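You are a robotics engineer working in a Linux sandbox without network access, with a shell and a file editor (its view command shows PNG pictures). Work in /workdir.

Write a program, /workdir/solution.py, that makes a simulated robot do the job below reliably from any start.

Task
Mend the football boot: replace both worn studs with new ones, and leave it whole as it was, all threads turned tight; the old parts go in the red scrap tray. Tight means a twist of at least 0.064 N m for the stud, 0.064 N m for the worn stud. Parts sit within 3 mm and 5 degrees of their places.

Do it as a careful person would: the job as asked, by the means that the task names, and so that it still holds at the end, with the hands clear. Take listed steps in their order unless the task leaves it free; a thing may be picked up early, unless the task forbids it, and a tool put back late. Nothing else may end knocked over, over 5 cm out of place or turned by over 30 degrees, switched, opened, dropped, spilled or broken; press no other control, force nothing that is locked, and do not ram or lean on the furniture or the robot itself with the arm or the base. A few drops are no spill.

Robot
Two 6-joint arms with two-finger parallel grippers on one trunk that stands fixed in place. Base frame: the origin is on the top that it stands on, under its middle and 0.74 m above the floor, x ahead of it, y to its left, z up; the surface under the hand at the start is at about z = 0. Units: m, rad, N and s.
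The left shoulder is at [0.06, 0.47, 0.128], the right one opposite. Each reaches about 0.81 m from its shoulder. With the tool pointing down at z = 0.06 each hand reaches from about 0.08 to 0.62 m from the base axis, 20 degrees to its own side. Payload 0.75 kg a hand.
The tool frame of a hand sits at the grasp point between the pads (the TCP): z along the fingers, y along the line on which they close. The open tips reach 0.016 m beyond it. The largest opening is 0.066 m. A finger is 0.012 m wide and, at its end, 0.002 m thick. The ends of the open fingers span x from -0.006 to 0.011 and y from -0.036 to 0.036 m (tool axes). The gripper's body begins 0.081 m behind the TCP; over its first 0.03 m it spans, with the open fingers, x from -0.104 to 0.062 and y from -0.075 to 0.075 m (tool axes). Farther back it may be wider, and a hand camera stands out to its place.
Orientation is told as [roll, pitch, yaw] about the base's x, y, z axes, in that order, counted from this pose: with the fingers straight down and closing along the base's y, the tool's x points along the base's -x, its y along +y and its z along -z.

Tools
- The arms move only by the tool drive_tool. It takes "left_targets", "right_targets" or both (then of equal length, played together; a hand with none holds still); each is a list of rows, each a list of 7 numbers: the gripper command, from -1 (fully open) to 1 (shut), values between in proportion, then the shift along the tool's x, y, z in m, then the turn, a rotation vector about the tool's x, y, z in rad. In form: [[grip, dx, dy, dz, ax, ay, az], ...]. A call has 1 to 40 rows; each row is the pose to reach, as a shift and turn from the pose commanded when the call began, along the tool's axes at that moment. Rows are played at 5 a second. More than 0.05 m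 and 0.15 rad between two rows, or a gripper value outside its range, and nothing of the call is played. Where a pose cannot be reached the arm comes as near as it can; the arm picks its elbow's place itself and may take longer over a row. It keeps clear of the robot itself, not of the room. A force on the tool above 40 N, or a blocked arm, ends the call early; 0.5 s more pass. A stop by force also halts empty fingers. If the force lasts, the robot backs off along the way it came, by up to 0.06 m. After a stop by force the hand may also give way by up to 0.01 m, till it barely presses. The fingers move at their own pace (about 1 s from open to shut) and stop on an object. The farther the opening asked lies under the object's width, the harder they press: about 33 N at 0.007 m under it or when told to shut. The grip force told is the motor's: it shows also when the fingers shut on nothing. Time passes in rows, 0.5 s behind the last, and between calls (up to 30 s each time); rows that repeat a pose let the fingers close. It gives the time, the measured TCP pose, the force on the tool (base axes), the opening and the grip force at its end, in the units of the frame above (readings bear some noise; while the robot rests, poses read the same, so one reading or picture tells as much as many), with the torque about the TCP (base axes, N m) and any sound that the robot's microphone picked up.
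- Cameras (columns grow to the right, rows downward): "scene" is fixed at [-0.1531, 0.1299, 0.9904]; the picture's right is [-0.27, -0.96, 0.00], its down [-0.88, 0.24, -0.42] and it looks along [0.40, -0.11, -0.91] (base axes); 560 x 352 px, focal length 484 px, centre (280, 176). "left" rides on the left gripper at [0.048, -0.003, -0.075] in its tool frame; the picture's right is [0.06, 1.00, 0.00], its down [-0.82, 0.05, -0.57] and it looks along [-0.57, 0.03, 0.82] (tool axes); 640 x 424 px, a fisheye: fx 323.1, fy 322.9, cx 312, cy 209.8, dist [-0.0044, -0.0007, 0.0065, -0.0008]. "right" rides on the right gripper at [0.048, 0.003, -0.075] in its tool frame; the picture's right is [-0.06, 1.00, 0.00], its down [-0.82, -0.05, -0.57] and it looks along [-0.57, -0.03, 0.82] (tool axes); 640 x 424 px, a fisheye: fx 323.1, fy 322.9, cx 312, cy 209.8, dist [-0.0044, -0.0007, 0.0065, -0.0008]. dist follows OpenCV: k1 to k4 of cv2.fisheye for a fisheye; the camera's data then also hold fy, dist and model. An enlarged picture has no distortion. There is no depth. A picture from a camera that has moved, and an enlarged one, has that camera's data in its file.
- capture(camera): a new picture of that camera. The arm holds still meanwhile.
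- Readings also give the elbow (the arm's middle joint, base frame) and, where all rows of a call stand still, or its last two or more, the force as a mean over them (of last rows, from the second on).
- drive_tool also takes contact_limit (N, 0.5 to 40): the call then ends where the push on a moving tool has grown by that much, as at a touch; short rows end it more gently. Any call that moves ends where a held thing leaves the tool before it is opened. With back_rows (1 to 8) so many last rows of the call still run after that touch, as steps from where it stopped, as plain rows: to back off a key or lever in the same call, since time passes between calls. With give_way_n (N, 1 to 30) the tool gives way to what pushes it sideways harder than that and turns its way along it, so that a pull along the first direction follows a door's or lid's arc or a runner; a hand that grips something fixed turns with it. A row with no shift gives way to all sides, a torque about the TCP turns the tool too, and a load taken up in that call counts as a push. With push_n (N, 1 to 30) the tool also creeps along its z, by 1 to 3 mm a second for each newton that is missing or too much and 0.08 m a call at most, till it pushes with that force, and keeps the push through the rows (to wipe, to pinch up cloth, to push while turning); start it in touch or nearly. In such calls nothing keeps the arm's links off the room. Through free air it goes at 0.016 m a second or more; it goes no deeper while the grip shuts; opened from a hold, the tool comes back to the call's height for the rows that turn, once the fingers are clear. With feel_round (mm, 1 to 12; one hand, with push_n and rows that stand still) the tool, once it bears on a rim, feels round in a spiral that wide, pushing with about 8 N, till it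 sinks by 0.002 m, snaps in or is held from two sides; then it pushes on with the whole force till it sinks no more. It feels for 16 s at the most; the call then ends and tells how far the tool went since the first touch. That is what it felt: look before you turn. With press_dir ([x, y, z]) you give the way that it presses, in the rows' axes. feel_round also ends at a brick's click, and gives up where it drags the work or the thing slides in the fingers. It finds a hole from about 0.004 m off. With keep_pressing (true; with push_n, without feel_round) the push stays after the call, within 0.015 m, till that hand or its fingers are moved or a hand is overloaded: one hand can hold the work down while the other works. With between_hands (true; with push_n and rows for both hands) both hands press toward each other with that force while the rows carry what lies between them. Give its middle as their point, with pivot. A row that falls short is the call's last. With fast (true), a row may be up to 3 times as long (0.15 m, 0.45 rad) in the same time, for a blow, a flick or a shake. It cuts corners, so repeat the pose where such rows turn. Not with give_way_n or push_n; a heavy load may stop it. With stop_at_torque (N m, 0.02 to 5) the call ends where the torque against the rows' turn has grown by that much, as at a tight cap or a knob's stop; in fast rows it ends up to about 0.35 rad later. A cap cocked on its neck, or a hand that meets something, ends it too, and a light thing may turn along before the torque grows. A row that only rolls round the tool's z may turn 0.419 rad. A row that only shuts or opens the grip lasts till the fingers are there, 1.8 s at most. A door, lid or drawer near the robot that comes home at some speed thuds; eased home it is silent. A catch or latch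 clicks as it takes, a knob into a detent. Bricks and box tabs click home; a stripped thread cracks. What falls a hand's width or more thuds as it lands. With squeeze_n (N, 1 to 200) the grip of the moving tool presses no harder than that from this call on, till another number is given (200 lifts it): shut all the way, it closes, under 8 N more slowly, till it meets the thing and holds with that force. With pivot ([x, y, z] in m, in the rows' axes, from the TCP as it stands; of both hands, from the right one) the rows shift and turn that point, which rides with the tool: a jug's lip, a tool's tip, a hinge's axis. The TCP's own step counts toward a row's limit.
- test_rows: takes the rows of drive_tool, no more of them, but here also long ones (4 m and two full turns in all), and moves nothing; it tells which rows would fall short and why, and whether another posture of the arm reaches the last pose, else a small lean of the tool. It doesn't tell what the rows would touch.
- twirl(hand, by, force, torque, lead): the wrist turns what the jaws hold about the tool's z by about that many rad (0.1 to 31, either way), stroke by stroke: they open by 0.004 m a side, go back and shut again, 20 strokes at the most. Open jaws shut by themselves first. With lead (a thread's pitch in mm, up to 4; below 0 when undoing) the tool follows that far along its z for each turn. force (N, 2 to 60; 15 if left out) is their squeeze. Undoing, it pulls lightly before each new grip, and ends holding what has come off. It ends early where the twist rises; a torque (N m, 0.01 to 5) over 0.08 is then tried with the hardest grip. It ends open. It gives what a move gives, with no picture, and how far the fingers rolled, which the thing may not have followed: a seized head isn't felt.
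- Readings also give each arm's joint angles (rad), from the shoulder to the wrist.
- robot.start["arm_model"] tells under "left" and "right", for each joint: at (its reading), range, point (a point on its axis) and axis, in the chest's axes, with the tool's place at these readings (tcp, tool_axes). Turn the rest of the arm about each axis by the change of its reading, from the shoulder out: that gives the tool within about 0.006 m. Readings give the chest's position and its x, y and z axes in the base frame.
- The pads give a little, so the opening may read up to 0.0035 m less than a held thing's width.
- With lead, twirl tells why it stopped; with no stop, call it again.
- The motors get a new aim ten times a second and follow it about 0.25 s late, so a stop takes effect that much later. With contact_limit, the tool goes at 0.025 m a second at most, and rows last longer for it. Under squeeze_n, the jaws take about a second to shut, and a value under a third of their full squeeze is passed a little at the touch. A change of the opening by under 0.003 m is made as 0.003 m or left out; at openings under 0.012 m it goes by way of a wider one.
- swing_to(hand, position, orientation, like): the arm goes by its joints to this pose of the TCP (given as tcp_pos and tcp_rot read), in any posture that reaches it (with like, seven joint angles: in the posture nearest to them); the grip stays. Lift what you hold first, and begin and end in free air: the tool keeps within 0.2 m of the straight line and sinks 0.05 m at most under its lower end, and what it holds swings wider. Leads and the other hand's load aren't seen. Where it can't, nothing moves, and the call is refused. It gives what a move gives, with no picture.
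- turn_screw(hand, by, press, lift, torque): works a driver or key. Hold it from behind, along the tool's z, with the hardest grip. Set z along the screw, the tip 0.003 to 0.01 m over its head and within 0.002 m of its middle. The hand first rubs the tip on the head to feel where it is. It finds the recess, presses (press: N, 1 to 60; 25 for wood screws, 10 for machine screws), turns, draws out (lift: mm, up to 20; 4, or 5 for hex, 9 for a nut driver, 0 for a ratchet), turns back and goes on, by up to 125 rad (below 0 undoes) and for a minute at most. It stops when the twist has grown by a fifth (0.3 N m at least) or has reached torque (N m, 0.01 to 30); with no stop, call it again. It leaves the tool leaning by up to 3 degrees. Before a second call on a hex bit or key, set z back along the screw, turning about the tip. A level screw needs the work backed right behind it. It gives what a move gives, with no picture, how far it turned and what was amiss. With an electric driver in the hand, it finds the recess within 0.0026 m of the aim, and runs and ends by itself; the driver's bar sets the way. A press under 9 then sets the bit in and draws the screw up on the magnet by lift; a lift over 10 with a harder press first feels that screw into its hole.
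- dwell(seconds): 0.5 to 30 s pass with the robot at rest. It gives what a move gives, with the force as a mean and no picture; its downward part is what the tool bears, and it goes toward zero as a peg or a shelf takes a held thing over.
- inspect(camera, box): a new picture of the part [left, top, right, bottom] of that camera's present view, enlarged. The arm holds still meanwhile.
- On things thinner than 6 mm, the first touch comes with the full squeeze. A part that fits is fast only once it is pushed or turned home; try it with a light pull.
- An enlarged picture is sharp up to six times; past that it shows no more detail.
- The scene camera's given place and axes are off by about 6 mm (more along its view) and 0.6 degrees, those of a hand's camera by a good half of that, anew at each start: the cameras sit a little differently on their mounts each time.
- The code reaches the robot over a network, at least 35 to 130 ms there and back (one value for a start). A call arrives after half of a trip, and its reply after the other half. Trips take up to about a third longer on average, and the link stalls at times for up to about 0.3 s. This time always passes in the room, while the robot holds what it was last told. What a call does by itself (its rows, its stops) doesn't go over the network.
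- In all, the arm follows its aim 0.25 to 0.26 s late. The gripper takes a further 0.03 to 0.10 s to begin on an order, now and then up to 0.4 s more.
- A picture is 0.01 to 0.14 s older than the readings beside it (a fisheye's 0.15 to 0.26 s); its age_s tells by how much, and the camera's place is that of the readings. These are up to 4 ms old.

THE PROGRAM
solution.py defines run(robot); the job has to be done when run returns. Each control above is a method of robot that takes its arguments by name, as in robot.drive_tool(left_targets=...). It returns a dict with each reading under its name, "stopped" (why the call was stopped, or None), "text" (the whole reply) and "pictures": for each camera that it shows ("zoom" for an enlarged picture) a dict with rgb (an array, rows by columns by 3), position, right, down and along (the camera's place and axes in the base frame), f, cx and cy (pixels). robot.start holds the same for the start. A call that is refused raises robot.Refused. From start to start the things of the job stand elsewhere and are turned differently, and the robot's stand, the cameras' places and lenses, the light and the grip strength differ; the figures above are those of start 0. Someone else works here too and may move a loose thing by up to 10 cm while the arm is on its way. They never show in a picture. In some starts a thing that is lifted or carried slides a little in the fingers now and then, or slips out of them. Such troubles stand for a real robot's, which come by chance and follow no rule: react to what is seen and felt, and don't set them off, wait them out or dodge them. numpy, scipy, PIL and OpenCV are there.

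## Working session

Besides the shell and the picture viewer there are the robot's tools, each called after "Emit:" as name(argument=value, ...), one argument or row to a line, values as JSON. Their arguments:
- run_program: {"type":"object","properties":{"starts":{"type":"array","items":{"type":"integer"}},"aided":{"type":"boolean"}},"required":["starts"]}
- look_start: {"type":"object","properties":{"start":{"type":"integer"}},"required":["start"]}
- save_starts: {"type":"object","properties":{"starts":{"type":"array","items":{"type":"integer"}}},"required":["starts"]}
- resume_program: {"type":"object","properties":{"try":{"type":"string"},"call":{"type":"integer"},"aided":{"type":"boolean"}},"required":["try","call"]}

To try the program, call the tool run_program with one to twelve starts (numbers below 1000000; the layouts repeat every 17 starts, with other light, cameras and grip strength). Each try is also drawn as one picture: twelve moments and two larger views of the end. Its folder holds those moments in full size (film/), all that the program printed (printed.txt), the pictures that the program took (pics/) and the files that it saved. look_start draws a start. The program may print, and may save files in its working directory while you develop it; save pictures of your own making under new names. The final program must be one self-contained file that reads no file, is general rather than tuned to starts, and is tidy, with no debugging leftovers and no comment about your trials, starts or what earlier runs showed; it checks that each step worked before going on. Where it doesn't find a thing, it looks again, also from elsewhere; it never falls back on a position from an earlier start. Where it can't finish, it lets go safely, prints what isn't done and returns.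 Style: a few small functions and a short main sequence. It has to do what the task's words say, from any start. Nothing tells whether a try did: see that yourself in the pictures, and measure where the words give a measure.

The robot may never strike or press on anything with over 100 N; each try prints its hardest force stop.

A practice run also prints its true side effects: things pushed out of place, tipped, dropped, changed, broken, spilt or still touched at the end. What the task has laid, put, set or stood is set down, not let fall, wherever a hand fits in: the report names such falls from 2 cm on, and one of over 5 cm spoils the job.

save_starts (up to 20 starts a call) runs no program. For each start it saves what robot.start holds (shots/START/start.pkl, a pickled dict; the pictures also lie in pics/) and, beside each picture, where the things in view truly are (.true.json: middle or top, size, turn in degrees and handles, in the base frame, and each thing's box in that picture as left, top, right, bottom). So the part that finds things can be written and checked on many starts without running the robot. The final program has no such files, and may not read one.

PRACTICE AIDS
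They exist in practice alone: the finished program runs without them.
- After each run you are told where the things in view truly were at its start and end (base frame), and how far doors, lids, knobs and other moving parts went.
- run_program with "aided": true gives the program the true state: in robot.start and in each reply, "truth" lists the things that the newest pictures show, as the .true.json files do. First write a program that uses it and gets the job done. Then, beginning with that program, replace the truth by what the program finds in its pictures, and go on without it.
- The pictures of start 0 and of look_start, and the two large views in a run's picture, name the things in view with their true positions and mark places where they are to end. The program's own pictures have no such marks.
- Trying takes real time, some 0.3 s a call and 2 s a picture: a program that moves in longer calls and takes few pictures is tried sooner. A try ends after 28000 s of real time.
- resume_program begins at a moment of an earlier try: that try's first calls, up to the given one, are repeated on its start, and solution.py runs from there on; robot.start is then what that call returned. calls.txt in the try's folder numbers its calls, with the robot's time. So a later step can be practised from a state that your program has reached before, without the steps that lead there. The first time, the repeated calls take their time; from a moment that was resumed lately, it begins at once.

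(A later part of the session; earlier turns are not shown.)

```bash
cd /workdir; cat src/d_job.py; cat src/z_dbg.py; cat dev/plan.py
```

```text
# ---------------------------------------------------------------- the job

GRIPPER = np.vstack([grid([-0.104, -0.05, 0, 0.062], [-0.075, 0, 0.075], [-0.081, -0.111]),
                     grid([0.035, 0.065], [-0.02, 0.02], [-0.06])])
TILTS = np.radians([0, 20, 30, 40])


class Job:
    def __init__(self, robot):
        self.robot = robot
        self.left, self.right = Hand(robot, "left"), Hand(robot, "right")
        self.boot = None

    # ------------------------------------------------------------ looking

    def calibrate(self, hand):
        """Calibrates a hand's camera over a part of the table where its fingertips stand out."""
        for ahead, aside in ((0.3, 0.85), (0.34, 0.7), (0.27, 0.6), (0.36, 0.9)):
            hand.go(pose([ahead, aside * hand.shoulder[1], 0.25], np.pi * Y))
            if hand.calibrate():
                return hand.park()
        raise Trouble(f"the {hand.side} camera can't make out its fingertips")

    def search(self, finder, name):
        """Looks for a thing with the scene camera, then with the hands' from several places."""
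        self.left.park()
        self.right.park()
        found = finder(View(self.robot.capture(camera="scene")["pictures"]["scene"]))
        for ahead, aside in ((0.3, 0.45), (0.27, 0.1), (0.37, 0.6), (0.17, 0.3)):
            for hand in (self.left, self.right):
                if found is None:
                    hand.go(pose([ahead, aside * hand.shoulder[1], 0.3], np.pi * Y))
                    found = finder(hand.view())
                    hand.park()
        if found is None:
            raise Trouble(f"{name} can't be seen")
        return found

    def survey_boot(self, hand):
        """Takes a hand's look at the whole sole from above, wherever the boot has got to."""
        (self.left if hand is self.right else self.right).park()
        for _ in range(3):
            ends = placed(self.boot, np.array([-0.03 * X, 0.06 * X]))
            end = ends[norm(ends - hand.shoulder, axis=1).argmin()]
            across = wrap(heading(self.boot) + np.pi / 2, np.pi)
            hand.go(pose(end + 0.28 * Z, across * Z) @ pose(turn=np.pi * Y))
            view = hand.view()
            for guess in (self.boot, find_boot(view)):
                if guess is not None:
                    boot, bosses = fit_boot(view, seek_boot(view, guess), 10)
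                    if bosses >= 4:
                        self.boot = hand.level(boot, 0)
                        return
            self.boot = self.search(find_boot, "the boot")
        raise Trouble(f"the {hand.side} hand can't make out the boot")

    def track_boot(self, hand, roughly=False):
        """Keeps the boot's frame true for a hand that is close above it."""
        view = hand.view()
        guess = seek_boot(view, self.boot) if roughly else self.boot
        boot, bosses = fit_boot(view, guess, 20 if roughly else 300)
        if bosses == 0:
            raise Trouble(f"the {hand.side} hand lost sight of the boot")
        self.boot = hand.level(boot, 0)

    def measure_seated(self, hand, seat, top):
        """Corrects the height and spin of a seat: a stud's frame in its socket, in the boot's frame."""
        socket = self.boot @ moved(seat, (SOCKETS[0, 2] - seat[2, 3]) * Z)
        view = hand.view(origin(self.boot @ seat) + top / 2 * Z)
        stud = fit_stud(view, socket @ pose(grid([0], [0], np.arange(-10, 65, 2) * 1e-4)), top)
        if stud is None:
            raise Trouble("no stud shows in the socket")
        stud = inv(socket) @ stud
        sight = origin(inv(socket) @ view.pose) - origin(stud)
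        place = origin(stud) - sight * (origin(stud)[:2] @ sight[:2]) / (sight[:2] @ sight[:2])
        if norm(place[:2]) > 0.001 or norm(stud[:2, 2]) > 0.15:
            raise Trouble("the stud stands askew in its socket")
        return inv(self.boot) @ socket @ pose(place[2] * Z, heading(stud) * Z)

    def measure_held(self, hand, held):
        """Corrects the frame, in the tool's, of a new stud between the fingers."""
        stud = hand.pose @ held
        view = hand.view(origin(stud) + NEW / 2 * stud[:3, 2], 0.04)
        guesses = stud_guesses(view, stud, NEW, 0.004, grid([0], np.arange(-0.3, 0.31, 0.02), [0]))
        stud = fit_stud(view, guesses, NEW, hand)
        if stud is None:
            raise Trouble("the stud in the hand doesn't show clearly")
        return inv(hand.pose) @ stud

    # ------------------------------------------------------------ choosing poses

    def comfort(self, hand, goals):
        """Rates tool poses by the least room that is left: to the boot, to the trunk and in reach."""
        points = placed(np.array(goals), GRIPPER).reshape(-1, 3)
        beyond = np.abs(placed(inv(self.boot), points)) - BOOT_SIZE * [0.5, 0.5, 1]
        room = min(norm(np.maximum(beyond, 0), axis=1).min() + min(beyond.max(1).min(), 0),
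                   norm(points[:, :2], axis=1).min() - 0.03, 0.52 - points[:, 0].max(), 0.02,
                   *map(hand.slack, goals))
        swivel = max(abs(hand.swivel(goal)) for goal in goals)
        return room - 0.004 * swivel - (swivel > 2.8) - 0.01 * max(norm(goal[:2, 2]) for goal in goals)

    def face(self, hand, stud, tools, step=FACE):
        """The spin of a stud's frame, in steps, that best suits these tool poses in it."""
        spins = [pose(turn=spin * Z) for spin in np.arange(0, 2 * np.pi, step)]
        scores = [self.comfort(hand, [stud @ spin @ tool for tool in tools]) for spin in spins]
        return max(scores), spins[np.argmax(scores)]

    def nearer_hand(self, index):
        socket = origin(self.boot @ pose(SOCKETS[index]))
        return min(self.left, self.right, key=lambda hand: norm(socket - hand.shoulder))

    # ------------------------------------------------------------ working at a socket

    def straddle(self, hand, seat, top, tools):
        """Brings the open fingers round a stud in its socket, as the first of these tool poses.
        Gives the stud's seat."""
        self.survey_boot(hand)
        hand.open()
        for gap in (0.04, 0.022):
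            seat = seat @ self.face(hand, self.boot @ seat, tools)[1]
            hand.go(moved(self.boot @ seat @ tools[0], gap * Z))
            self.track_boot(hand, roughly=True)
            seat = self.measure_seated(hand, seat, top)
        for gap in (0.018, 0.003):
            hand.settle(moved(self.boot @ seat @ tools[0], gap * Z), 0.0015)
            self.track_boot(hand)
        return seat

    def stroke(self, hand, seat, turn, force, **options):
        """Turns a stud (clockwise if turn is above 0) and comes back for a new grip.
        Tells whether the twist stopped it."""
        start = self.boot @ seat @ grasp()
        hand.settle(start, 0.001, 6)
        hand.shut(force)
        stopped = hand.roll(turn, **options)
        hand.open()
        hand.roll(turn_between(hand.pose, start) @ start[:3, 2])
        return bool(stopped)

    def turning_poses(self, turn):
        return [pose(turn=-share * turn * Z) @ grasp() for share in (0, 0.25, 0.5, 0.75, 1)]

    def loosen(self, index):
        """Unscrews a worn stud till it stands free on the mouth of its socket."""
        hand = self.nearer_hand(index)
        seat = self.straddle(hand, pose(SOCKETS[index]), WORN, self.turning_poses(-STROKE))
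        for _ in range(10):
            height = seat[2, 3] - SOCKETS[index, 2]
            for _ in range(3):
                self.stroke(hand, seat, -STROKE, 25 if height < PITCH / 2 else 12)
                seat = moved(seat, min(PITCH / 3, SOCKETS[index, 2] + SHANK - seat[2, 3]) * Z)
            self.track_boot(hand)
            seat = self.measure_seated(hand, seat, WORN)
            if height > SHANK - 0.6 * PITCH:
                return self.withdraw(hand), seat
        raise Trouble("the worn stud doesn't come undone")

    def tighten(self, index):
        """Screws in the new stud that stands on a socket, till it is seated and tight."""
        hand = self.nearer_hand(index)
        seat = self.straddle(hand, pose(SOCKETS[index] + SHANK * Z), NEW, self.turning_poses(STROKE))
        for _ in range(12):
            for _ in range(3):
                stopped = self.stroke(hand, seat, STROKE, 12, stop_at_torque=0.08)
                seat = moved(seat, -min(PITCH / 3, seat[2, 3] - SOCKETS[index, 2]) * Z)
                if stopped:
                    break
            self.track_boot(hand)
            seat = self.measure_seated(hand, seat, NEW)
            seated = seat[2, 3] - SOCKETS[index, 2] < PITCH / 2
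            if seated and self.stroke(hand, seat, FACE, 25, rate=0.04, stop_at_torque=0.13):
                return self.withdraw(hand)
        raise Trouble("the new stud doesn't come tight")

    def withdraw(self, hand):
        hand.move(moved(hand.pose, 0.03 * Z), step=0.008)

    # ------------------------------------------------------------ carrying studs

    def lift(self, hand):
        hand.shut(20)
        self.withdraw(hand)
        if not hand.holding:
            raise Trouble("the stud slipped out of the fingers")

    def scrap(self, index, seat, slot):
        """Takes a loosened stud off its socket and sets it down in the tray."""
        hand = self.left
        tilt = max(TILTS, key=lambda tilt: self.face(hand, self.boot @ seat, [grasp(tilt)])[0])
        seat = self.straddle(hand, seat, WORN, [grasp(tilt)])
        hand.settle(self.boot @ seat @ grasp(tilt))
        self.lift(hand)
        tools = [grasp(tilt), grasp(tilt) @ pose(-0.1 * Z)]
        for _ in range(4):
            spot = self.tray @ pose([slot, 0, TRAY_FLOOR + SHANK])
            spot = spot @ self.face(hand, spot, tools, FACE / 2)[1]
            hand.go(spot @ tools[1])
            tray = find_tray(hand.view())
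            if tray is None:
                self.tray = self.search(find_tray, "the tray")
                continue
            shift, self.tray = origin(tray) - origin(self.tray), tray
            if norm(shift) < 0.03:
                break
        goal = moved(spot @ tools[0], shift)
        hand.move(moved(goal, 0.03 * Z))
        hand.settle(moved(goal, 0.025 * Z), 0.003, 3)
        for _ in range(5):
            before = hand.pose[2, 3]
            stopped = hand.move(moved(goal, -0.015 * Z), step=0.003, contact_limit=5)
            if hand.pose[2, 3] < goal[2, 3] + 0.012:
                break
        hand.open()
        hand.go(spot @ tools[1])
        hand.view()

    def fetch(self, index):
        """Takes a new stud from the block, tilted so that the hand can set it on this socket.
        Gives the stud's frame in the tool's."""
        hand = self.right
        socket = self.boot @ pose(SOCKETS[index] + 2 * SHANK * Z)
        spares = self.search(find_spares, "a new stud")
        choices = []
        for tilt in TILTS:
            tools = [grasp(tilt), grasp(tilt) @ pose(-0.07 * Z)]
            there = self.face(hand, socket, tools[:1], FACE / 2)[0]
            for spare in spares:
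                here, spin = self.face(hand, spare, tools)
                choices.append((min(here, there) + 0.1 * (here + there), spare @ spin, tools[0]))
        _, stud, tool = max(choices, key=lambda choice: choice[0])
        hand.open(0.066)
        hand.go(stud @ tool @ pose(-0.07 * Z))
        spares = find_spares(hand.view())
        if spares is None:
            raise Trouble("the block isn't where it was")
        shift = min((origin(spare) - origin(stud) for spare in spares), key=norm)
        if norm(shift) > 0.04:
            raise Trouble("the block isn't where it was")
        stud = moved(stud, shift)
        for gap, reach, lean in ((0.045, 0.008, 0.12), (0.022, 0.004, 0.04), (0.004, 0.003, 0.02)):
            hand.settle(stud @ tool @ pose(-gap * Z), gap / 20 + 0.001, 6)
            view = hand.view(origin(stud) + NEW / 2 * Z, 0.03 + 2 * reach)
            leans = np.arange(-lean, lean + 0.01, 0.02)
            stud = fit_stud(view, stud_guesses(view, stud, NEW, reach, grid(leans, leans, [0])), NEW)
            if stud is None:
                raise Trouble("the new stud doesn't show clearly")
            stud = hand.level(stud, BLOCK_SIZE[2])
            hand.open()
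        hand.settle(stud @ tool)
        self.lift(hand)
        return inv(tool)

    def insert(self, index, held):
        """Sets the held stud on the mouth of a socket, where the thread catches it, and lets go."""
        hand = self.right
        self.survey_boot(hand)
        held = self.measure_held(hand, held)
        seat = pose(SOCKETS[index] + SHANK * Z)
        seat = seat @ self.face(hand, self.boot @ seat, [moved(inv(held), SHANK * Z)], FACE / 2)[1]
        hand.go(moved(self.boot @ seat @ inv(held), 0.03 * Z))
        self.track_boot(hand, roughly=True)
        hand.settle(moved(self.boot @ seat @ inv(held), 0.012 * Z), 0.002)
        self.track_boot(hand)
        for _ in range(4):
            hand.settle(moved(self.boot @ seat @ inv(held), 0.004 * Z), 0.001)
            self.track_boot(hand)
            held = self.measure_held(hand, held)
            hand.settle(moved(self.boot @ seat @ inv(held), 0.002 * Z))
            hand.settle(moved(self.boot @ seat @ inv(held), -0.0005 * Z), 0.0007, 5)
            self.track_boot(hand)
            held = self.measure_held(hand, held)
            miss = origin(inv(self.boot @ seat) @ hand.pose @ held)
            if norm(miss[:2]) < 0.0008 and miss[2] < 0.0008:
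                hand.open()
                self.track_boot(hand)
                self.measure_seated(hand, seat, NEW)
                return self.withdraw(hand)
        raise Trouble("the new stud doesn't find its socket")


def run(robot):
    job = Job(robot)
    for hand in (job.left, job.right):
        job.calibrate(hand)
    view = View(robot.capture(camera="scene")["pictures"]["scene"])
    job.boot = find_boot(view)
    job.tray = find_tray(view)
    for slot, index in zip((-0.018, 0.018), find_worn(view, job.boot)):
        _, seat = job.loosen(index)
        job.scrap(index, seat, slot)
        job.insert(index, job.fetch(index))
        job.tighten(index)
    job.left.park()
    job.right.park()


# ======== development hooks (not part of the final program)
import pickle, time, traceback
np.set_printoptions(precision=1, suppress=True, linewidth=200)
DBG = dict(t=0, truth=None, keep=[], calls=0, quiet=0)
def _mm(x): return np.round(np.asarray(x) * 1e3, 1)
def _fr(T): return 'None' if T is None else f"{_mm(T[:3,3])} ax{np.degrees(T[:2,2]).round(1)} yaw{np.degrees(heading(T)):.1f}"
LOG = []
def _log(*a):
    LOG.append(' '.join(map(str, (f"[{DBG['t']:.0f} #{DBG['calls']}]", *a))).replace('array', '')); open('log.txt', 'a').write(LOG[-1] + '\n')
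class _Robot:
    def __init__(s, r): s.r = r; s.start = r.start; s.Refused = r.Refused
    def __getattr__(s, name):
        def call(**kw):
            out = getattr(s.r, name)(**kw); DBG['calls'] += 1; DBG['n_'+name] = DBG.get('n_'+name, 0) + 1; DBG['t'] = out.get('t', DBG['t']); DBG['last'] = out
            if out.get('truth'): DBG['truth'] = out['truth']
            if out.get('pictures'): DBG['pic'] = DBG['calls']
            extra = [l for l in out['text'].split('\n') if any(k in l for k in ('sound', 'hear', 'reach', 'short', 'left the', 'clear of', 'leant', 'pressed'))]
            if out.get('stopped') or extra: _log('   !!', name, out.get('stopped'), extra)
            return out
        return call
def _wrap(owner, name, show, before=None):
    f = owner[name] if isinstance(owner, dict) else getattr(owner, name)
    def g(*a, **k):
        pre = before(*a, **k) if before else None
        r = f(*a, **k); show(r, pre, *a, **k); return r
    if isinstance(owner, dict): owner[name] = g
    else: setattr(owner, name, g)
def _truth(near=None, names=('stud', 'worn stud'), r=0.035):
    return [(t['name'][0], _mm(t['centre']), t['yaw'], t['tilt']) for t in DBG['truth'] or [] if t['name'] in names and 'centre' in t and (near is None or norm(np.array(t['centre'])[:2] - near[:2]) < r)]
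def _keep(tag, view, **kw):
    DBG['keep'].append(dict(tag=tag, pic=DBG['pic'], pose=view.pose, focal=view.focal, centre=view.centre, dist=view.dist, **kw))
G = globals()
def _refine(r, pre, view, frame, outline, strength, spans, firm): DBG['share'] = r[2].mean(); DBG['n'] = r[2].sum(); DBG['fit'] = r[0]
_wrap(G, 'refine', _refine)
_wrap(G, 'fit_boot', lambda r, pre, v, b, f: (_keep('boot', v, guess=b, firm=f, out=r[0]), DBG.update(bosses=r[1])))
_wrap(G, 'fit_stud', lambda r, pre, v, g, top, hand=None: (_keep('stud', v, guess=g[len(g) // 2], top=top, hand=hand and hand.pose, out=r), r is None and _log('   stud fit failed, share %.2f' % DBG['share'])))
for _n in ('find_boot', 'find_tray', 'find_block'): _wrap(G, _n, lambda r, pre, v, n=_n: (_keep(n, v, out=r), _log('  ', n, _fr(r))))
_wrap(G, 'find_spares', lambda r, pre, v: _log('   spares', r and [_mm(s[:2, 3]) for s in r]))
_wrap(Hand, 'calibrate', lambda r, pre, h: _log(h.side, 'mount', r, _mm(h.mount)))
_wrap(Hand, 'level', lambda r, pre, h, fr, z: _log(f"   level {h.side[0]} n{DBG['n']} {'b%d' % DBG['bosses'] if z == 0 else 'q%.2f' % DBG['share']} d{np.degrees(fr[:2,2])} slant{np.degrees(h.slant[:2])} rise{_mm(h.rise)} -> {_mm(r[:2,3])} {np.degrees(heading(r)):.1f} | tool in it {_fr(inv(r) @ h.pose)}"))
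_wrap(Job, 'measure_seated', lambda r, pre, j, h, seat, top: _log(f"   seated h{_mm(r[2,3]-SOCKETS[0,2])} spin{np.degrees(heading(r)):.1f} q{DBG['share']:.2f} raw {_fr(inv(j.boot @ r) @ DBG['fit'])}", _truth(origin(j.boot @ r), r=0.028)))
_wrap(Job, 'measure_held', lambda r, pre, j, h, held: _log(f"   held {_fr(r)} q{DBG['share']:.2f} in boot {_fr(inv(j.boot) @ h.pose @ r)}", _truth(origin(h.pose), r=0.028)))
_wrap(Hand, 'settle', lambda r, pre, h, goal, *a: DBG['quiet'] or _log(f"   settle {DBG['calls']-pre} its err {_mm(origin(goal)-origin(h.pose))} {np.degrees(turn_between(h.pose,goal))} F{DBG['last'].get(h.side+'_force')} slack{_mm(h.slack(goal))}"), lambda *a: DBG['calls'])
_wrap(Hand, 'shut', lambda r, pre, h, f: DBG.update(op=h.opening, F=DBG['last'][h.side + '_force'], tw0=h.twist) or DBG['quiet'] or _log('   shut', _mm(h.opening), DBG['F']))
_wrap(Hand, 'roll', lambda r, pre, h, *a, **k: h.grip == 1 and DBG.update(tw=h.twist, op2=h.opening, F2=DBG['last'][h.side + '_force']))
def _stroke(r, pre, j, h, seat, turn, force, **k):
    DBG['quiet'] = 0; _log(f"   stroke {DBG['calls']-pre} calls f{force} op{_mm(DBG['op'])}/{_mm(DBG['op2'])} twist {DBG['tw0']:.2f}/{DBG['tw']:.2f} F{DBG['F']}/{DBG['F2']} end err {_mm(origin(j.boot@seat@grasp())-origin(h.pose))}", 'STOP' * r)
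_wrap(Job, 'stroke', _stroke, lambda *a, **k: DBG.update(quiet=1) or DBG['calls'])
for _n in ('loosen', 'scrap', 'fetch', 'insert', 'tighten'):
    _wrap(Job, _n, lambda r, pre, *a, n=_n, **k: _log('== done', n, _truth(names=('football boot', 'stud block', 'worn stud'))), lambda *a, n=_n, **k: _log('== begin', n))
_run = run
def run(robot):
    t0 = time.time()
    try: _run(_Robot(robot))
    except Exception: _log(traceback.format_exc()); print(traceback.format_exc()[-400:])
    finally:
        pickle.dump(DBG['keep'], open('keep.pkl', 'wb')); print('real %.0f s' % (time.time() - t0), *[l[:150] for l in LOG if '!!' in l and 'torque' not in l][:5], sep='\n')
# offline kinematic dry run of the planner over the saved layouts
import sys,pickle,json,glob
exec(''.join(open('/workdir/src/'+f).read() for f in ('a_base.py','b_see.py','c_hand.py','d_job.py')))
np.set_printoptions(precision=3,suppress=True,linewidth=170)
class R: pass
for d in sorted(glob.glob('/workdir/shots/*'),key=lambda s:int(s.split('/')[-1])):
    r=R();r.start=pickle.load(open(d+'/start.pkl','rb'));th={};new=set()
    for c in ('scene','left','right'):
        for t in json.load(open(f'{d}/pics/000_{c}.true.json'))['things']:
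            if 'centre' in t:
                th[t['name']]=t
                if t['name']=='stud' and t['centre'][2]<0.1:new.add(tuple(t['centre']))
    F=lambda n:pose([*th[n]['centre'][:2],0],np.radians(th[n]['yaw'])*Z)
    j=Job(r);j.boot=F('football boot');tray=F('red scrap tray');spares=[pose([*p[:2],0.03],heading(F('stud block'))*Z) for p in new]
    out=[d.split('/')[-1]]
    def show(h,stud,tools,step=FACE):
        sc,sp=j.face(h,stud,tools,step);return '%3.0f/%4.0f'%(sc*1e3,np.degrees(h.swivel(stud@sp@tools[0])))
    for i in (1,2):
        h=j.nearer_hand(i);seat=j.boot@pose(SOCKETS[i]+SHANK*Z)
        out.append(h.side[0]+' '+show(h,seat,j.turning_poses(STROKE)))
        tilt=max(TILTS,key=lambda t:j.face(j.left,seat,[grasp(t)])[0])
        out.append('t%2.0f '%np.degrees(tilt)+show(j.left,seat,[grasp(tilt)])+' tray '+show(j.left,tray@pose(0.009*Z),[grasp(tilt),grasp(tilt)@pose(-0.1*Z)],FACE/2))
        ch=[]
        for t in TILTS:
            tools=[grasp(t),grasp(t)@pose(-0.07*Z)];there=j.face(j.right,moved(seat,0.005*Z),tools[:1],FACE/2)[0]
            for k,sp in enumerate(spares):
                here=j.face(j.right,sp,tools)[0];ch.append((min(here,there)+0.1*(here+there),k,t,show(j.right,sp,tools),there))
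        _,k,t,s,there=max(ch);spares.pop(k)
        out.append('new t%2.0f %s ins %3.0f'%(np.degrees(t),s,there*1e3))
    print(*out,sep=' | ')
```

```bash
cd /workdir; ls runs; ls runs/* | head -60; grep -rhi "torque" runs/*/printed.txt runs/*/*/printed.txt runs/*/*/log.txt 2>/dev/null | cut -c1-250 | sort | uniq -c | sort -rn | head -20
```

```text
002_start0
003_start0
004_start2
004_start5
004_start6
005_start0
006_start0
007_start0
008_start0
009_start0
010_start0
011_start0
012_start0
013_start0
014_start0
015_start0
runs/002_start0:
calls.txt
film
film.png
pics
printed.txt
solution.py

runs/003_start0:
calls.txt
data.pkl
film
film.png
pics
printed.txt
solution.py

runs/004_start2:
calls.txt
data.pkl
film
film.png
pics
printed.txt
solution.py

runs/004_start5:
calls.txt
data.pkl
film
film.png
pics
printed.txt
solution.py

runs/004_start6:
calls.txt
data.pkl
film
film.png
pics
printed.txt
solution.py

runs/005_start0:
calls.txt
film
film.png
pics
printed.txt
solution.py

runs/006_start0:
calls.txt
film
film.png
pics
printed.txt
solution.py

      1 right_ft_torque: [0.04, 0.02, 0.02]
      1 right_ft_torque: [-0.06, 0.09, -0.03]
      1 right_ft_torque: [-0.03, 0.01, -0.04]
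      1 left_ft_torque: [0.03, 0.0, 0.06]
      1 left_ft_torque: [0.01, 0.01, -0.01]
      1 left_ft_torque: [-0.02, 0.01, -0.02]
      1 dict_keys(['stopped', 'text', 't', 'left_tcp_pos', 'left_tcp_rot', 'left_force', 'left_ft_torque', 'left_opening', 'left_finger_force', 'left_joint angles', 'left_elbow', 'right_tcp_pos', 'right_tcp_rot', 'right_force', 'right_ft_torque', 'right_open
      1 [630] turned p [ 245.3 -109.2  169.2] yaw 22 F [-0.1 -1.3  0.3] tz -0.06 op 12.7 ff 8.9 stopped in row 6 (right hand): the torque grew by the amount asked; the commanded pose is  []
```

```bash
cd /workdir; cat runs/014_start0/log.txt | cut -c1-260; tail -30 runs/012_start0/printed.txt | cut -c1-220
```

```text
[564] shut p [ 244.6 -110.5  171.1] yaw 99 F [-0.1 -1.1  4. ] tz -0.02 op 12.4 ff 9.9  []
[566] turned p [ 243.7 -109.3  170.8] yaw -20 F [-0.2  1.   2. ] tz 0.01 op 12.4 ff 10.3  []
   look [ 2 45  0  0  0  0] rms 0.08 change [ 0.2 -0.  -0.1] [-0.3 -0.1  1.4] C [ 3.9  1.8 -0.4] d [-4.3  7.9  0.2]
   truth [('stud', [0.241, -0.111, 0.156], -82.0, 0)]
[573] shut p [ 244.6 -109.6  170.9] yaw 101 F [-0.5 -2.  -0.5] tz 0.02 op 12.4 ff 9.5  []
[575] turned p [ 244.6 -109.7  170.8] yaw -19 F [-0.3  0.4  1.2] tz 0.02 op 12.4 ff 9.9  []
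[582] shut p [ 244.4 -108.8  170.5] yaw 101 F [0.5 0.3 4.3] tz -0.02 op 12.4 ff 9.9  []
[584] turned p [ 245.5 -109.9  170.2] yaw -19 F [-0.4 -1.8  4.7] tz 0.01 op 12.4 ff 10.2  []
[588] shut p [ 244.8 -108.9  169.8] yaw 101 F [ 0.2 -0.1  1. ] tz 0.0 op 12.4 ff 10.2  []
[590] turned p [ 245.5 -109.8  169.6] yaw -19 F [-0.8 -2.2  1.3] tz 0.05 op 12.4 ff 9.8  []
   look [ 0 44  0  0  0  0] rms 0.12 change [ 0.   0.1 -0. ] [0.1 0.3 0.2] C [ 3.9  2.1 -0.2] d [-4.2  8.   0.2]
   truth [('stud', [0.241, -0.111, 0.155], -83.0, 0)]
[597] shut p [ 244.6 -109.   169.3] yaw 101 F [0.4 1.3 2.2] tz -0.01 op 12.4 ff 10.2  []
[599] turned p [ 245.3 -109.6  169.2] yaw -19 F [-0.2 -1.6  0.7] tz 0.01 op 12.4 ff 10.0  []
[604] shut p [ 244.8 -109.3  169.2] yaw 101 F [-0.9 -1.3  0.3] tz 0.03 op 12.4 ff 11.1  []
[606] turned p [ 244.9 -109.5  169.1] yaw -19 F [-0.2 -1.   0.2] tz 0.01 op 12.4 ff 11.5  []
   look [ 1 44  0  0  0  0] rms 0.09 change [-0.1 -0.1  0. ] [ 0.4 -0.1  0.7] C [4.3 2.1 0.5] d [-4.3  7.9  0.2]
   truth [('stud', [0.241, -0.111, 0.155], 38.0, 0)]
[612] shut p [ 244.6 -108.9  169. ] yaw 101 F [0.1 1.3 3. ] tz -0.03 op 12.4 ff 11.3  []
[614] turned p [ 245.3 -109.9  169. ] yaw -18 F [ 0.  -2.5  1.2] tz 0.04 op 12.4 ff 11.4  []
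   look [ 0 43  0  0  0  0] rms 0.08 change [-0.   0.  -0.1] [ 0.  -0.1  0.2] C [4.3 2.  0.7] d [-4.3  7.9  0.2]
   truth [('stud', [0.241, -0.111, 0.155], -82.0, 0)]
[620] shut p [ 244.6 -109.5  169.1] yaw 102 F [ 0.4  0.6 -0.1] tz 0.01 op 12.4 ff 9.4  []
[622] turned p [ 244.8 -109.8  169. ] yaw -18 F [-0.3 -1.4 -0.1] tz 0.04 op 12.4 ff 9.9  []
   look [ 0 43  0  0  0  0] rms 0.08 change [0.  0.  0.1] [-0.2  0.1  0.2] C [4.1 2.1 0.9] d [-4.3  7.9  0.3]
   truth [('stud', [0.241, -0.111, 0.154], 158.0, 0)]
[628] shut p [ 244.5 -109.1  169.1] yaw 102 F [ 0.6 -0.1  1.2] tz 0.04 op 12.4 ff 9.8  []
[630] turned p [ 245.3 -109.2  169.2] yaw 22 F [-0.1 -1.3  0.3] tz -0.06 op 12.7 ff 8.9 stopped in row 6 (right hand): the torque grew by the amount asked; the commanded pose is  []
   look [27 49 39 34 10  0] rms 0.10 change [-0.5 -0.3  0.4] [-0.4 -0.4 -4.2] C [ 3.8  1.6 -3.2] d [-4.9  7.6  0.7]
   truth [('stud', [0.241, -0.111, 0.154], 78.0, 0)]cat: runs/014_start0/log.txt: No such file or directory
```

```bash
cd /workdir; ls -l --time-style=full-iso runs/004_start*/ runs/004_start*/pics | cut -c30-120 | head -60; cat runs/014_start0/printed.txt | cut -c1-240
```

```text
1316 1970-01-01 00:00:00.000000000 +0000 calls.txt
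8464 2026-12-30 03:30:51.510212550 +0000 data.pkl
4096 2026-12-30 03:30:59.014212213 +0000 film
7338 1970-01-01 00:00:00.000000000 +0000 film.png
4096 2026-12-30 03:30:46.861866888 +0000 pics
   0 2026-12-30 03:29:15.223577450 +0000 printed.txt
2573 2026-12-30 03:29:14.908281292 +0000 solution.py



73 1970-01-01 00:00:00.000000000 +0000 000_left.json
03 1970-01-01 00:00:00.000000000 +0000 000_left.png
78 1970-01-01 00:00:00.000000000 +0000 000_right.json
18 1970-01-01 00:00:00.000000000 +0000 000_right.png
99 1970-01-01 00:00:00.000000000 +0000 000_scene.json
46 1970-01-01 00:00:00.000000000 +0000 000_scene.png
77 1970-01-01 00:00:00.000000000 +0000 006_left.json
30 1970-01-01 00:00:00.000000000 +0000 006_left.png
00 1970-01-01 00:00:00.000000000 +0000 007_zoom.json
33 1970-01-01 00:00:00.000000000 +0000 007_zoom.png
01 1970-01-01 00:00:00.000000000 +0000 008_zoom.json
79 1970-01-01 00:00:00.000000000 +0000 008_zoom.png
77 1970-01-01 00:00:00.000000000 +0000 012_left.json
14 1970-01-01 00:00:00.000000000 +0000 012_left.png
00 1970-01-01 00:00:00.000000000 +0000 013_zoom.json
46 1970-01-01 00:00:00.000000000 +0000 013_zoom.png
01 1970-01-01 00:00:00.000000000 +0000 014_zoom.json
59 1970-01-01 00:00:00.000000000 +0000 014_zoom.png
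77 1970-01-01 00:00:00.000000000 +0000 017_left.json
88 1970-01-01 00:00:00.000000000 +0000 017_left.png
00 1970-01-01 00:00:00.000000000 +0000 018_zoom.json
80 1970-01-01 00:00:00.000000000 +0000 018_zoom.png
00 1970-01-01 00:00:00.000000000 +0000 019_zoom.json
40 1970-01-01 00:00:00.000000000 +0000 019_zoom.png
77 1970-01-01 00:00:00.000000000 +0000 024_right.json
59 1970-01-01 00:00:00.000000000 +0000 024_right.png
00 1970-01-01 00:00:00.000000000 +0000 025_zoom.json
30 1970-01-01 00:00:00.000000000 +0000 025_zoom.png
03 1970-01-01 00:00:00.000000000 +0000 026_zoom.json
17 1970-01-01 00:00:00.000000000 +0000 026_zoom.png
78 1970-01-01 00:00:00.000000000 +0000 030_right.json
70 1970-01-01 00:00:00.000000000 +0000 030_right.png
00 1970-01-01 00:00:00.000000000 +0000 031_zoom.json
99 1970-01-01 00:00:00.000000000 +0000 031_zoom.png
01 1970-01-01 00:00:00.000000000 +0000 032_zoom.json
69 1970-01-01 00:00:00.000000000 +0000 032_zoom.png
78 1970-01-01 00:00:00.000000000 +0000 035_right.json
76 1970-01-01 00:00:00.000000000 +0000 035_right.png
00 1970-01-01 00:00:00.000000000 +0000 036_zoom.json
79 1970-01-01 00:00:00.000000000 +0000 036_zoom.png
99 1970-01-01 00:00:00.000000000 +0000 037_zoom.json
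66 1970-01-01 00:00:00.000000000 +0000 037_zoom.png
77 1970-01-01 00:00:00.000000000 +0000 042_left.json
69 1970-01-01 00:00:00.000000000 +0000 042_left.png
72 1970-01-01 00:00:00.000000000 +0000 046_left.json
68 1970-01-01 00:00:00.000000000 +0000 046_left.png
78 1970-01-01 00:00:00.000000000 +0000 049_left.json
87 1970-01-01 00:00:00.000000000 +0000 049_left.png
[6 #5] left mount False [0. 0. 0.]
[11 #10] right mount True [ 4.6 -0.5 -2.4]
[11 #11]    find_boot [188. -16.   0.] ax[0. 0.] yaw-52.5
[11 #11]    find_tray [313.3 262.5   0. ] ax[0. 0.] yaw111.3
[11 #11] == begin loosen
[16 #14]    find_boot [206. -34.   0.] ax[0. 0.] yaw-48.0
[16 #14]    level r n304 b6 d[-1.9  3.5] slant[3.5 1.9] rise1.4 -> [204.7 -22.4] -48.9 | tool in it [ 45.1 -14.  278. ] ax[-3.   0.6] yaw86.5
[22 #19]    level r n163 b4 d[0.8 0.6] slant[4.2 1.1] rise0.1 -> [201.8 -25.3] -48.3 | tool in it [101.4 -17.6 207.8] ax[0.1 0.8] yaw59.3
[23 #21]    seated h0.1 spin60.0 q0.76 raw [ 0.1  0.1 -0.4] ax[-0.7 -0.3] yaw0.0 [('w', array([ 244., -109.,  152.]), -52.0, 0)]
[25 #24]    level r n156 b4 d[-0.3 -0.5] slant[3.7 1.4] rise0.5 -> [201.1 -25.9] -48.1 | tool in it [101.9 -19.9 190.9] ax[ 0.2 -0.1] yaw59.2
[27 #26]    seated h0.2 spin60.0 q0.83 raw [ 0.   0.1 -0.1] ax[-0.3  0. ] yaw0.0 [('w', array([ 244., -109.,  152.]), -52.0, 0)]
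[31 #30]    settle 4 its err [-0.3  0.7  1.1] [ 0.  -0.2 -0.1] F[0.8, 1.1, -0.3] slack109.9
[32 #32]    level r n158 b5 d[-0.  0.] slant[3.7 1.4] rise0.6 -> [200.7 -25.9] -48.0 | tool in it [102.  -21.1 186. ] ax[-0.1 -0.1] yaw60.0
[37 #36]    settle 4 its err [0.7 0.6 0.5] [-0.2  0.4 -0. ] F[0.5, 0.1, 1.3] slack117.9
[38 #38]    level r n123 b4 d[-0.1  0. ] slant[3.7 1.5] rise0.6 -> [200.6 -25.8] -47.9 | tool in it [101.  -22.1 171. ] ax[0.1 0.4] yaw60.0
[50 #48]    stroke 10 calls f25 op12.1/12.1 twist 0.03/0.01 F[-0.9, 0.1, 2.9]/[-3.1, -1.8, 5.8] end err [ 0.3 -2.   0.3] 
[63 #58]    stroke 10 calls f25 op12.1/12.1 twist 0.04/0.02 F[1.5, 2.7, 0.1]/[2.2, 3.0, 0.1] end err [0.3 1.2 0. ] 
[71 #63]    stroke 5 calls f25 op12.1/12.1 twist 0.00/0.02 F[0.5, 1.4, 1.0]/[-0.4, -0.6, 0.2] end err [ 1.1 -0.1 -0.6] 
[72 #65]    level r n124 b4 d[-0.  0.] slant[3.7 1.5] rise0.7 -> [200.6 -25.9] -47.9 | tool in it [100.  -21.6 170.2] ax[-0.1  0.1] yaw60.5
[73 #67]    seated h1.2 spin59.1 q0.91 raw [ 0.1  0.1 -0.1] ax[-0.1 -0. ] yaw0.0 [('w', array([ 244., -109.,  153.]), -53.0, 0)]
[82 #73]    stroke 6 calls f12 op12.4/12.4 twist -0.01/0.03 F[-0.9, -0.5, -0.7]/[-0.5, 0.0, 0.4] end err [-0.3  0.2 -1. ] 
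[89 #77]    stroke 4 calls f12 op12.4/12.4 twist -0.01/0.03 F[-0.1, -0.1, 0.7]/[-1.9, -1.8, 0.0] end err [-0.5  0.3 -1.2] 
[97 #82]    stroke 5 calls f12 op12.4/12.4 twist 0.01/0.02 F[0.6, -0.6, -0.4]/[-1.0, -0.5, 1.4] end err [-0.1 -0.  -1. ] 
[98 #84]    level r n122 b4 d[-0.  0.] slant[3.7 1.6] rise0.4 -> [200.5 -26. ] -47.9 | tool in it [100.9 -20.7 171.2] ax[-0.1  0.2] yaw59.5
[100 #86]    seated h1.8 spin58.2 q0.90 raw [ 0.   0.1 -0. ] ax[-0.1 -0. ] yaw-0.0 [('w', array([ 244., -109.,  154.]), -54.0, 0)]
[111 #94]    stroke 8 calls f12 op12.4/12.4 twist -0.03/0.00 F[0.3, 0.8, 3.2]/[-1.1, -1.1, 2.4] end err [ 0.  -0.3  0.2] 
[118 #98]    stroke 4 calls f12 op12.4/12.4 twist -0.02/0.04 F[-0.2, -0.8, 1.7]/[-0.2, -0.1, 3.5] end err [ 0.7 -0.1  1. ] 
[127 #104]    stroke 6 calls f12 op12.4/12.4 twist -0.01/-0.02 F[-0.7, -2.5, 0.0]/[-1.3, -1.7, 0.6] end err [-0.6  0.2  0.3] 
[128 #106]    level r n119 b4 d[-0. -0.] slant[3.7 1.6] rise0.7 -> [200.8 -25.9] -47.9 | tool in it [101.3 -21.  171.1] ax[ 0.1 -0.1] yaw58.6
[129 #108]    seated h2.6 spin57.4 q0.89 raw [ 0.   0.  -0.1] ax[-0.1 -0. ] yaw0.0 [('w', array([ 244., -109.,  155.]), -55.0, 0)]
[137 #113]    stroke 5 calls f12 op12.4/12.4 twist -0.01/0.00 F[-0.6, -2.0, -0.3]/[-2.0, -3.2, 2.4] end err [ 0.1 -1.3  0. ] 
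[149 #122]    stroke 9 calls f12 op12.4/12.4 twist -0.01/0.05 F[1.1, 3.9, 0.4]/[2.6, 3.0, -0.4] end err [0.6 1.7 0.1] 
[158 #128]    stroke 6 calls f12 op12.4/12.4 twist 0.01/0.00 F[-1.1, -3.1, -0.6]/[-0.5, -3.1, -0.3] end err [ 0.7 -0.8 -0.7] 
[159 #130]    level r n120 b3 d[ 0. -0.] slant[3.7 1.6] rise0.7 -> [200.8 -26.1] -47.9 | tool in it [ 99.7 -20.8 172.7] ax[-0.   0.2] yaw58.2
[160 #132]    seated h3.5 spin56.5 q0.89 raw [ 0.1  0.1 -0.2] ax[-0.1 -0. ] yaw0.0 [('w', array([ 244., -109.,  156.]), -56.0, 0)]
[174 #142]    stroke 10 calls f12 op12.4/12.4 twist -0.03/0.02 F[-0.8, 0.6, 0.9]/[1.9, 0.7, -0.3] end err [ 1.1 -0.1 -0.3] 
[187 #152]    stroke 10 calls f12 op12.4/12.4 twist -0.03/0.03 F[-2.4, -4.2, 1.9]/[-2.3, -2.8, 0.8] end err [-1.2 -0.9 -0.1] 
[200 #162]    stroke 10 calls f12 op12.4/12.4 twist 0.02/-0.00 F[-0.8, -0.5, 0.3]/[-0.1, -0.8, -0.3] end err [-0.2 -0.6 -1.5] 
[201 #164]    level r n108 b3 d[0. 0.] slant[3.7 1.5] rise0.6 -> [200.8 -26.1] -47.9 | tool in it [100.7 -20.3 174.3] ax[0.2 0.1] yaw56.2
[202 #166]    seated h4.4 spin55.8 q0.89 raw [ 0.1  0.2 -0.2] ax[-0.1 -0. ] yaw0.0 [('w', array([ 244., -109.,  156.]), -56.0, 0)]
[212 #173]    stroke 7 calls f12 op12.4/12.4 twist 0.04/-0.01 F[0.9, 1.8, -0.2]/[-0.1, 1.9, 0.9] end err [-0.1  0.6  0.1] 
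[220 #177]    stroke 4 calls f12 op12.4/12.4 twist -0.03/0.03 F[0.4, 1.7, -0.3]/[0.9, 1.5, 0.1] end err [ 0.   0.9 -0.3] 
[227 #181]    stroke 4 calls f12 op12.4/12.4 twist 0.01/0.03 F[0.6, 2.3, 0.6]/[-0.2, 0.8, -0.4] end err [-0.3  0.8 -0.1] 
[228 #183]    level r n106 b3 d[0. 0.] slant[3.8 1.5] rise0.3 -> [200.6 -26.2] -47.9 | tool in it [101.9 -21.1 173.3] ax[-0.2 -0.1] yaw56.2
[229 #185]    seated h5.2 spin56.1 q0.89 raw [ 0.2 -0.2 -0.4] ax[-0.1 -0.1] yaw-0.0 [('w', array([ 244., -109.,  157.]), -56.0, 0)]
[236 #189]    stroke 4 calls f12 op12.4/12.4 twist 0.03/-0.00 F[0.1, 1.5, -0.5]/[-0.3, 1.1, -0.2] end err [-0.3  0.5 -0.1] 
[243 #193]    stroke 4 calls f12 op12.4/12.4 twist -0.01/0.01 F[-0.2, 0.1, 0.2]/[0.9, 2.1, 2.1] end err [-0.4  0.7 -0.1] 
[250 #197]    stroke 4 calls f12 op12.4/12.4 twist 0.01/-0.02 F[-0.2, -0.4, -0.7]/[-0.4, 2.0, -0.6] end err [-1.   1.  -0.3] 
[251 #199]    level r n105 b3 d[0. 0.] slant[3.8 1.5] rise0.4 -> [200.7 -26.5] -47.9 | tool in it [102.2 -20.9 173.8] ax[-0.2  0.1] yaw56.5
[252 #201]    seated h5.0 spin56.3 q0.89 raw [ 0.1 -0.1 -0.2] ax[-0.1 -0.1] yaw0.0 [('w', array([ 244., -109.,  157.]), -56.0, 0)]
[254 #202] == done loosen [('f', array([199., -17.,  74.]), -52.0, 0), ('w', array([ 244., -109.,  157.]), -56.0, 0), ('w', array([212.,  13., 152.]), -52.0, 0), ('s', array([ 298., -258.,   15.]), -74.0, 0)]
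[254 #202] == begin scrap
[263 #207]    find_boot [198. -16.   0.] ax[0. 0.] yaw-49.5
[263 #207]    level l n327 b6 d[1.3 0. ] slant[ 0.  -1.3] rise5.9 -> [204.9 -12.2] -49.4 | tool in it [-22.6 -12.2 282.6] ax[2.4 0.8] yaw91.0
[267 #209]    !! drive_tool None ['left hand out of reach, approached as far as the arm can: row 3 (row 3: joint 5 at its end (1 is at the shoulder); short by 0.006 m and 0.052 rad)']
[268 #210]    !! drive_tool None ['left hand out of reach, approached as far as the arm can: row 1 (row 1: the arm is stretched; short by 0.004 m and 0.035 rad)']
[269 #212]    level l n317 b6 d[-0.1  0.3] slant[ 0.4 -1.2] rise5.3 -> [204.9 -13.5] -49.5 | tool in it [ -4.9 -12.4 272.6] ax[3.5 5.3] yaw74.7
[271 #214]    seated h5.2 spin-3.9 q0.89 raw [-0.2 -0.3  0.5] ax[-0.4 -0.3] yaw0.0 [('w', array([ 244., -109.,  157.]), -56.0, 0)]
[272 #215]    !! drive_tool None ['left hand out of reach, approached as far as the arm can: row 1 (row 1: the arm is stretched; short by 0.005 m and 0.052 rad)']
[276 #218]    level l n77 b2 d[1.1 0.7] slant[ 1.1 -2.3] rise4.3 -> [197.8 -23.2] -49.2 | tool in it [ 97.  -14.4 179.7] ax[27.7 -0.3] yaw-4.3
[278 #220]    seated h4.9 spin19.8 q0.84 raw [0.1 0.5 0.1] ax[0.5 0.6] yaw-0.0 [('w', array([ 245., -109.,  157.]), -32.0, 1)]
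[282 #223]    settle 3 its err [-0.4  0.8  0.8] [ 0.3  0.  -0. ] F[-0.8, 4.6, -0.8] slack7.8
[283 #225]    level l n80 b2 d[-0. -0.] slant[ 1.1 -2.2] rise4.7 -> [200.2 -21.4] -49.3 | tool in it [ 98.7 -25.3 192.4] ax[27.2  9.6] yaw19.9
[289 #230]    settle 5 its err [ 0.3  0.2 -1. ] [ 0.2 -0.1  0.1] F[0.6, -5.2, 1.8] slack15.0
[290 #232]    level l n77 b2 d[-0. -0.] slant[ 1.1 -2.2] rise4.6 -> [200.6 -21.4] -49.3 | tool in it [ 97.7 -22.6 178.9] ax[27.   9.5] yaw19.8
[302 #244]    settle 12 its err [0.4 0.7 0.5] [ 0.2  0.  -0.1] F[0.0, 0.7, -0.4] slack16.1
[303 #245]    shut 12.1 [1.8, -1.5, 0.2]
[309 #248]    !! drive_tool stopped in row 13 (left hand): the arm was blocked; the commanded pose is now the measured one []
Traceback (most recent call last):
  File "solution.py", line 868, in run
    try: _run(_Robot(robot))
         ~~~~^^^^^^^^^^^^^^^
  File "solution.py", line 810, in run
    job.scrap(index, seat, slot)
    ~~~~~~~~~^^^^^^^^^^^^^^^^^^^
  File "solution.py", line 839, in g
    r = f(*a, **k); show(r, pre, *a, **k); return r
  File "solution.py", line 716, in scrap
    hand.go(spot @ tools[1])
    ~~~~~~~^^^^^^^^^^^^^^^^^
  File "solution.py", line 495, in go
    raise Trouble(f"the {self.side} hand was stopped on its way")
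<run_path>.Trouble: the left hand was stopped on its way
Traceback (most recent call last):
  File "solution.py", line 868, in run
    try: _run(_Robot(robot))
         ~~~~^^^^^^^^^^^^^^^
  File "solution.py", line 810, in run
    job.scrap(index, seat, slot)
    ~~~~~~~~~^^^^^^^^^^^^^^^^^^^
  File "solution.py", line 839, in g
    r = f(*a, **k); show(r, pre, *a, **k); return r
  File "solution.py", line 716, in scrap
    hand.go(spot @ tools[1])
    ~~~~~~~^^^^^^^^^^^^^^^^^
  File "solution.py", line 495, in go
    raise Trouble(f"the {self.side} hand was stopped on its way")
<run_path>.Trouble: the left hand was stopped on its way

[309 #248] real 492 s
```

```bash
cd /workdir; for d in runs/004_start*; do stat -c '%y %n' $d/solution.py $d/data.pkl $d/film; done; nproc; cat runs/014_start0/calls.txt | head -30 | cut -c1-200
```

```text
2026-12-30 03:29:14.908281292 +0000 runs/004_start2/solution.py
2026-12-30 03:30:51.510212550 +0000 runs/004_start2/data.pkl
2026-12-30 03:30:59.014212213 +0000 runs/004_start2/film
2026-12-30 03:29:14.374680260 +0000 runs/004_start5/solution.py
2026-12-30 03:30:49.886212623 +0000 runs/004_start5/data.pkl
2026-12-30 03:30:57.222212293 +0000 runs/004_start5/film
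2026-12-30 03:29:13.567075011 +0000 runs/004_start6/solution.py
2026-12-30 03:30:49.518212639 +0000 runs/004_start6/data.pkl
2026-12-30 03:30:57.214212294 +0000 runs/004_start6/film
2
1 3.2 s drive_tool
2 4.3 s dwell
3 4.3 s inspect
4 5.5 s dwell
5 5.5 s inspect
6 8.5 s drive_tool
7 9.6 s dwell
8 9.7 s inspect
9 10.8 s dwell
10 10.8 s inspect
11 10.9 s capture
12 14.4 s drive_tool
13 15.5 s dwell
14 15.6 s capture
15 17.9 s drive_tool
16 19.4 s drive_tool
17 20.4 s drive_tool
18 21.5 s dwell
19 21.5 s capture
20 23.1 s dwell
21 23.2 s inspect
22 24.3 s drive_tool
23 25.4 s dwell
24 25.5 s capture
25 27.0 s dwell
26 27.1 s inspect
27 28.4 s drive_tool
28 29.4 s drive_tool
29 30.4 s drive_tool
30 31.3 s drive_tool
```

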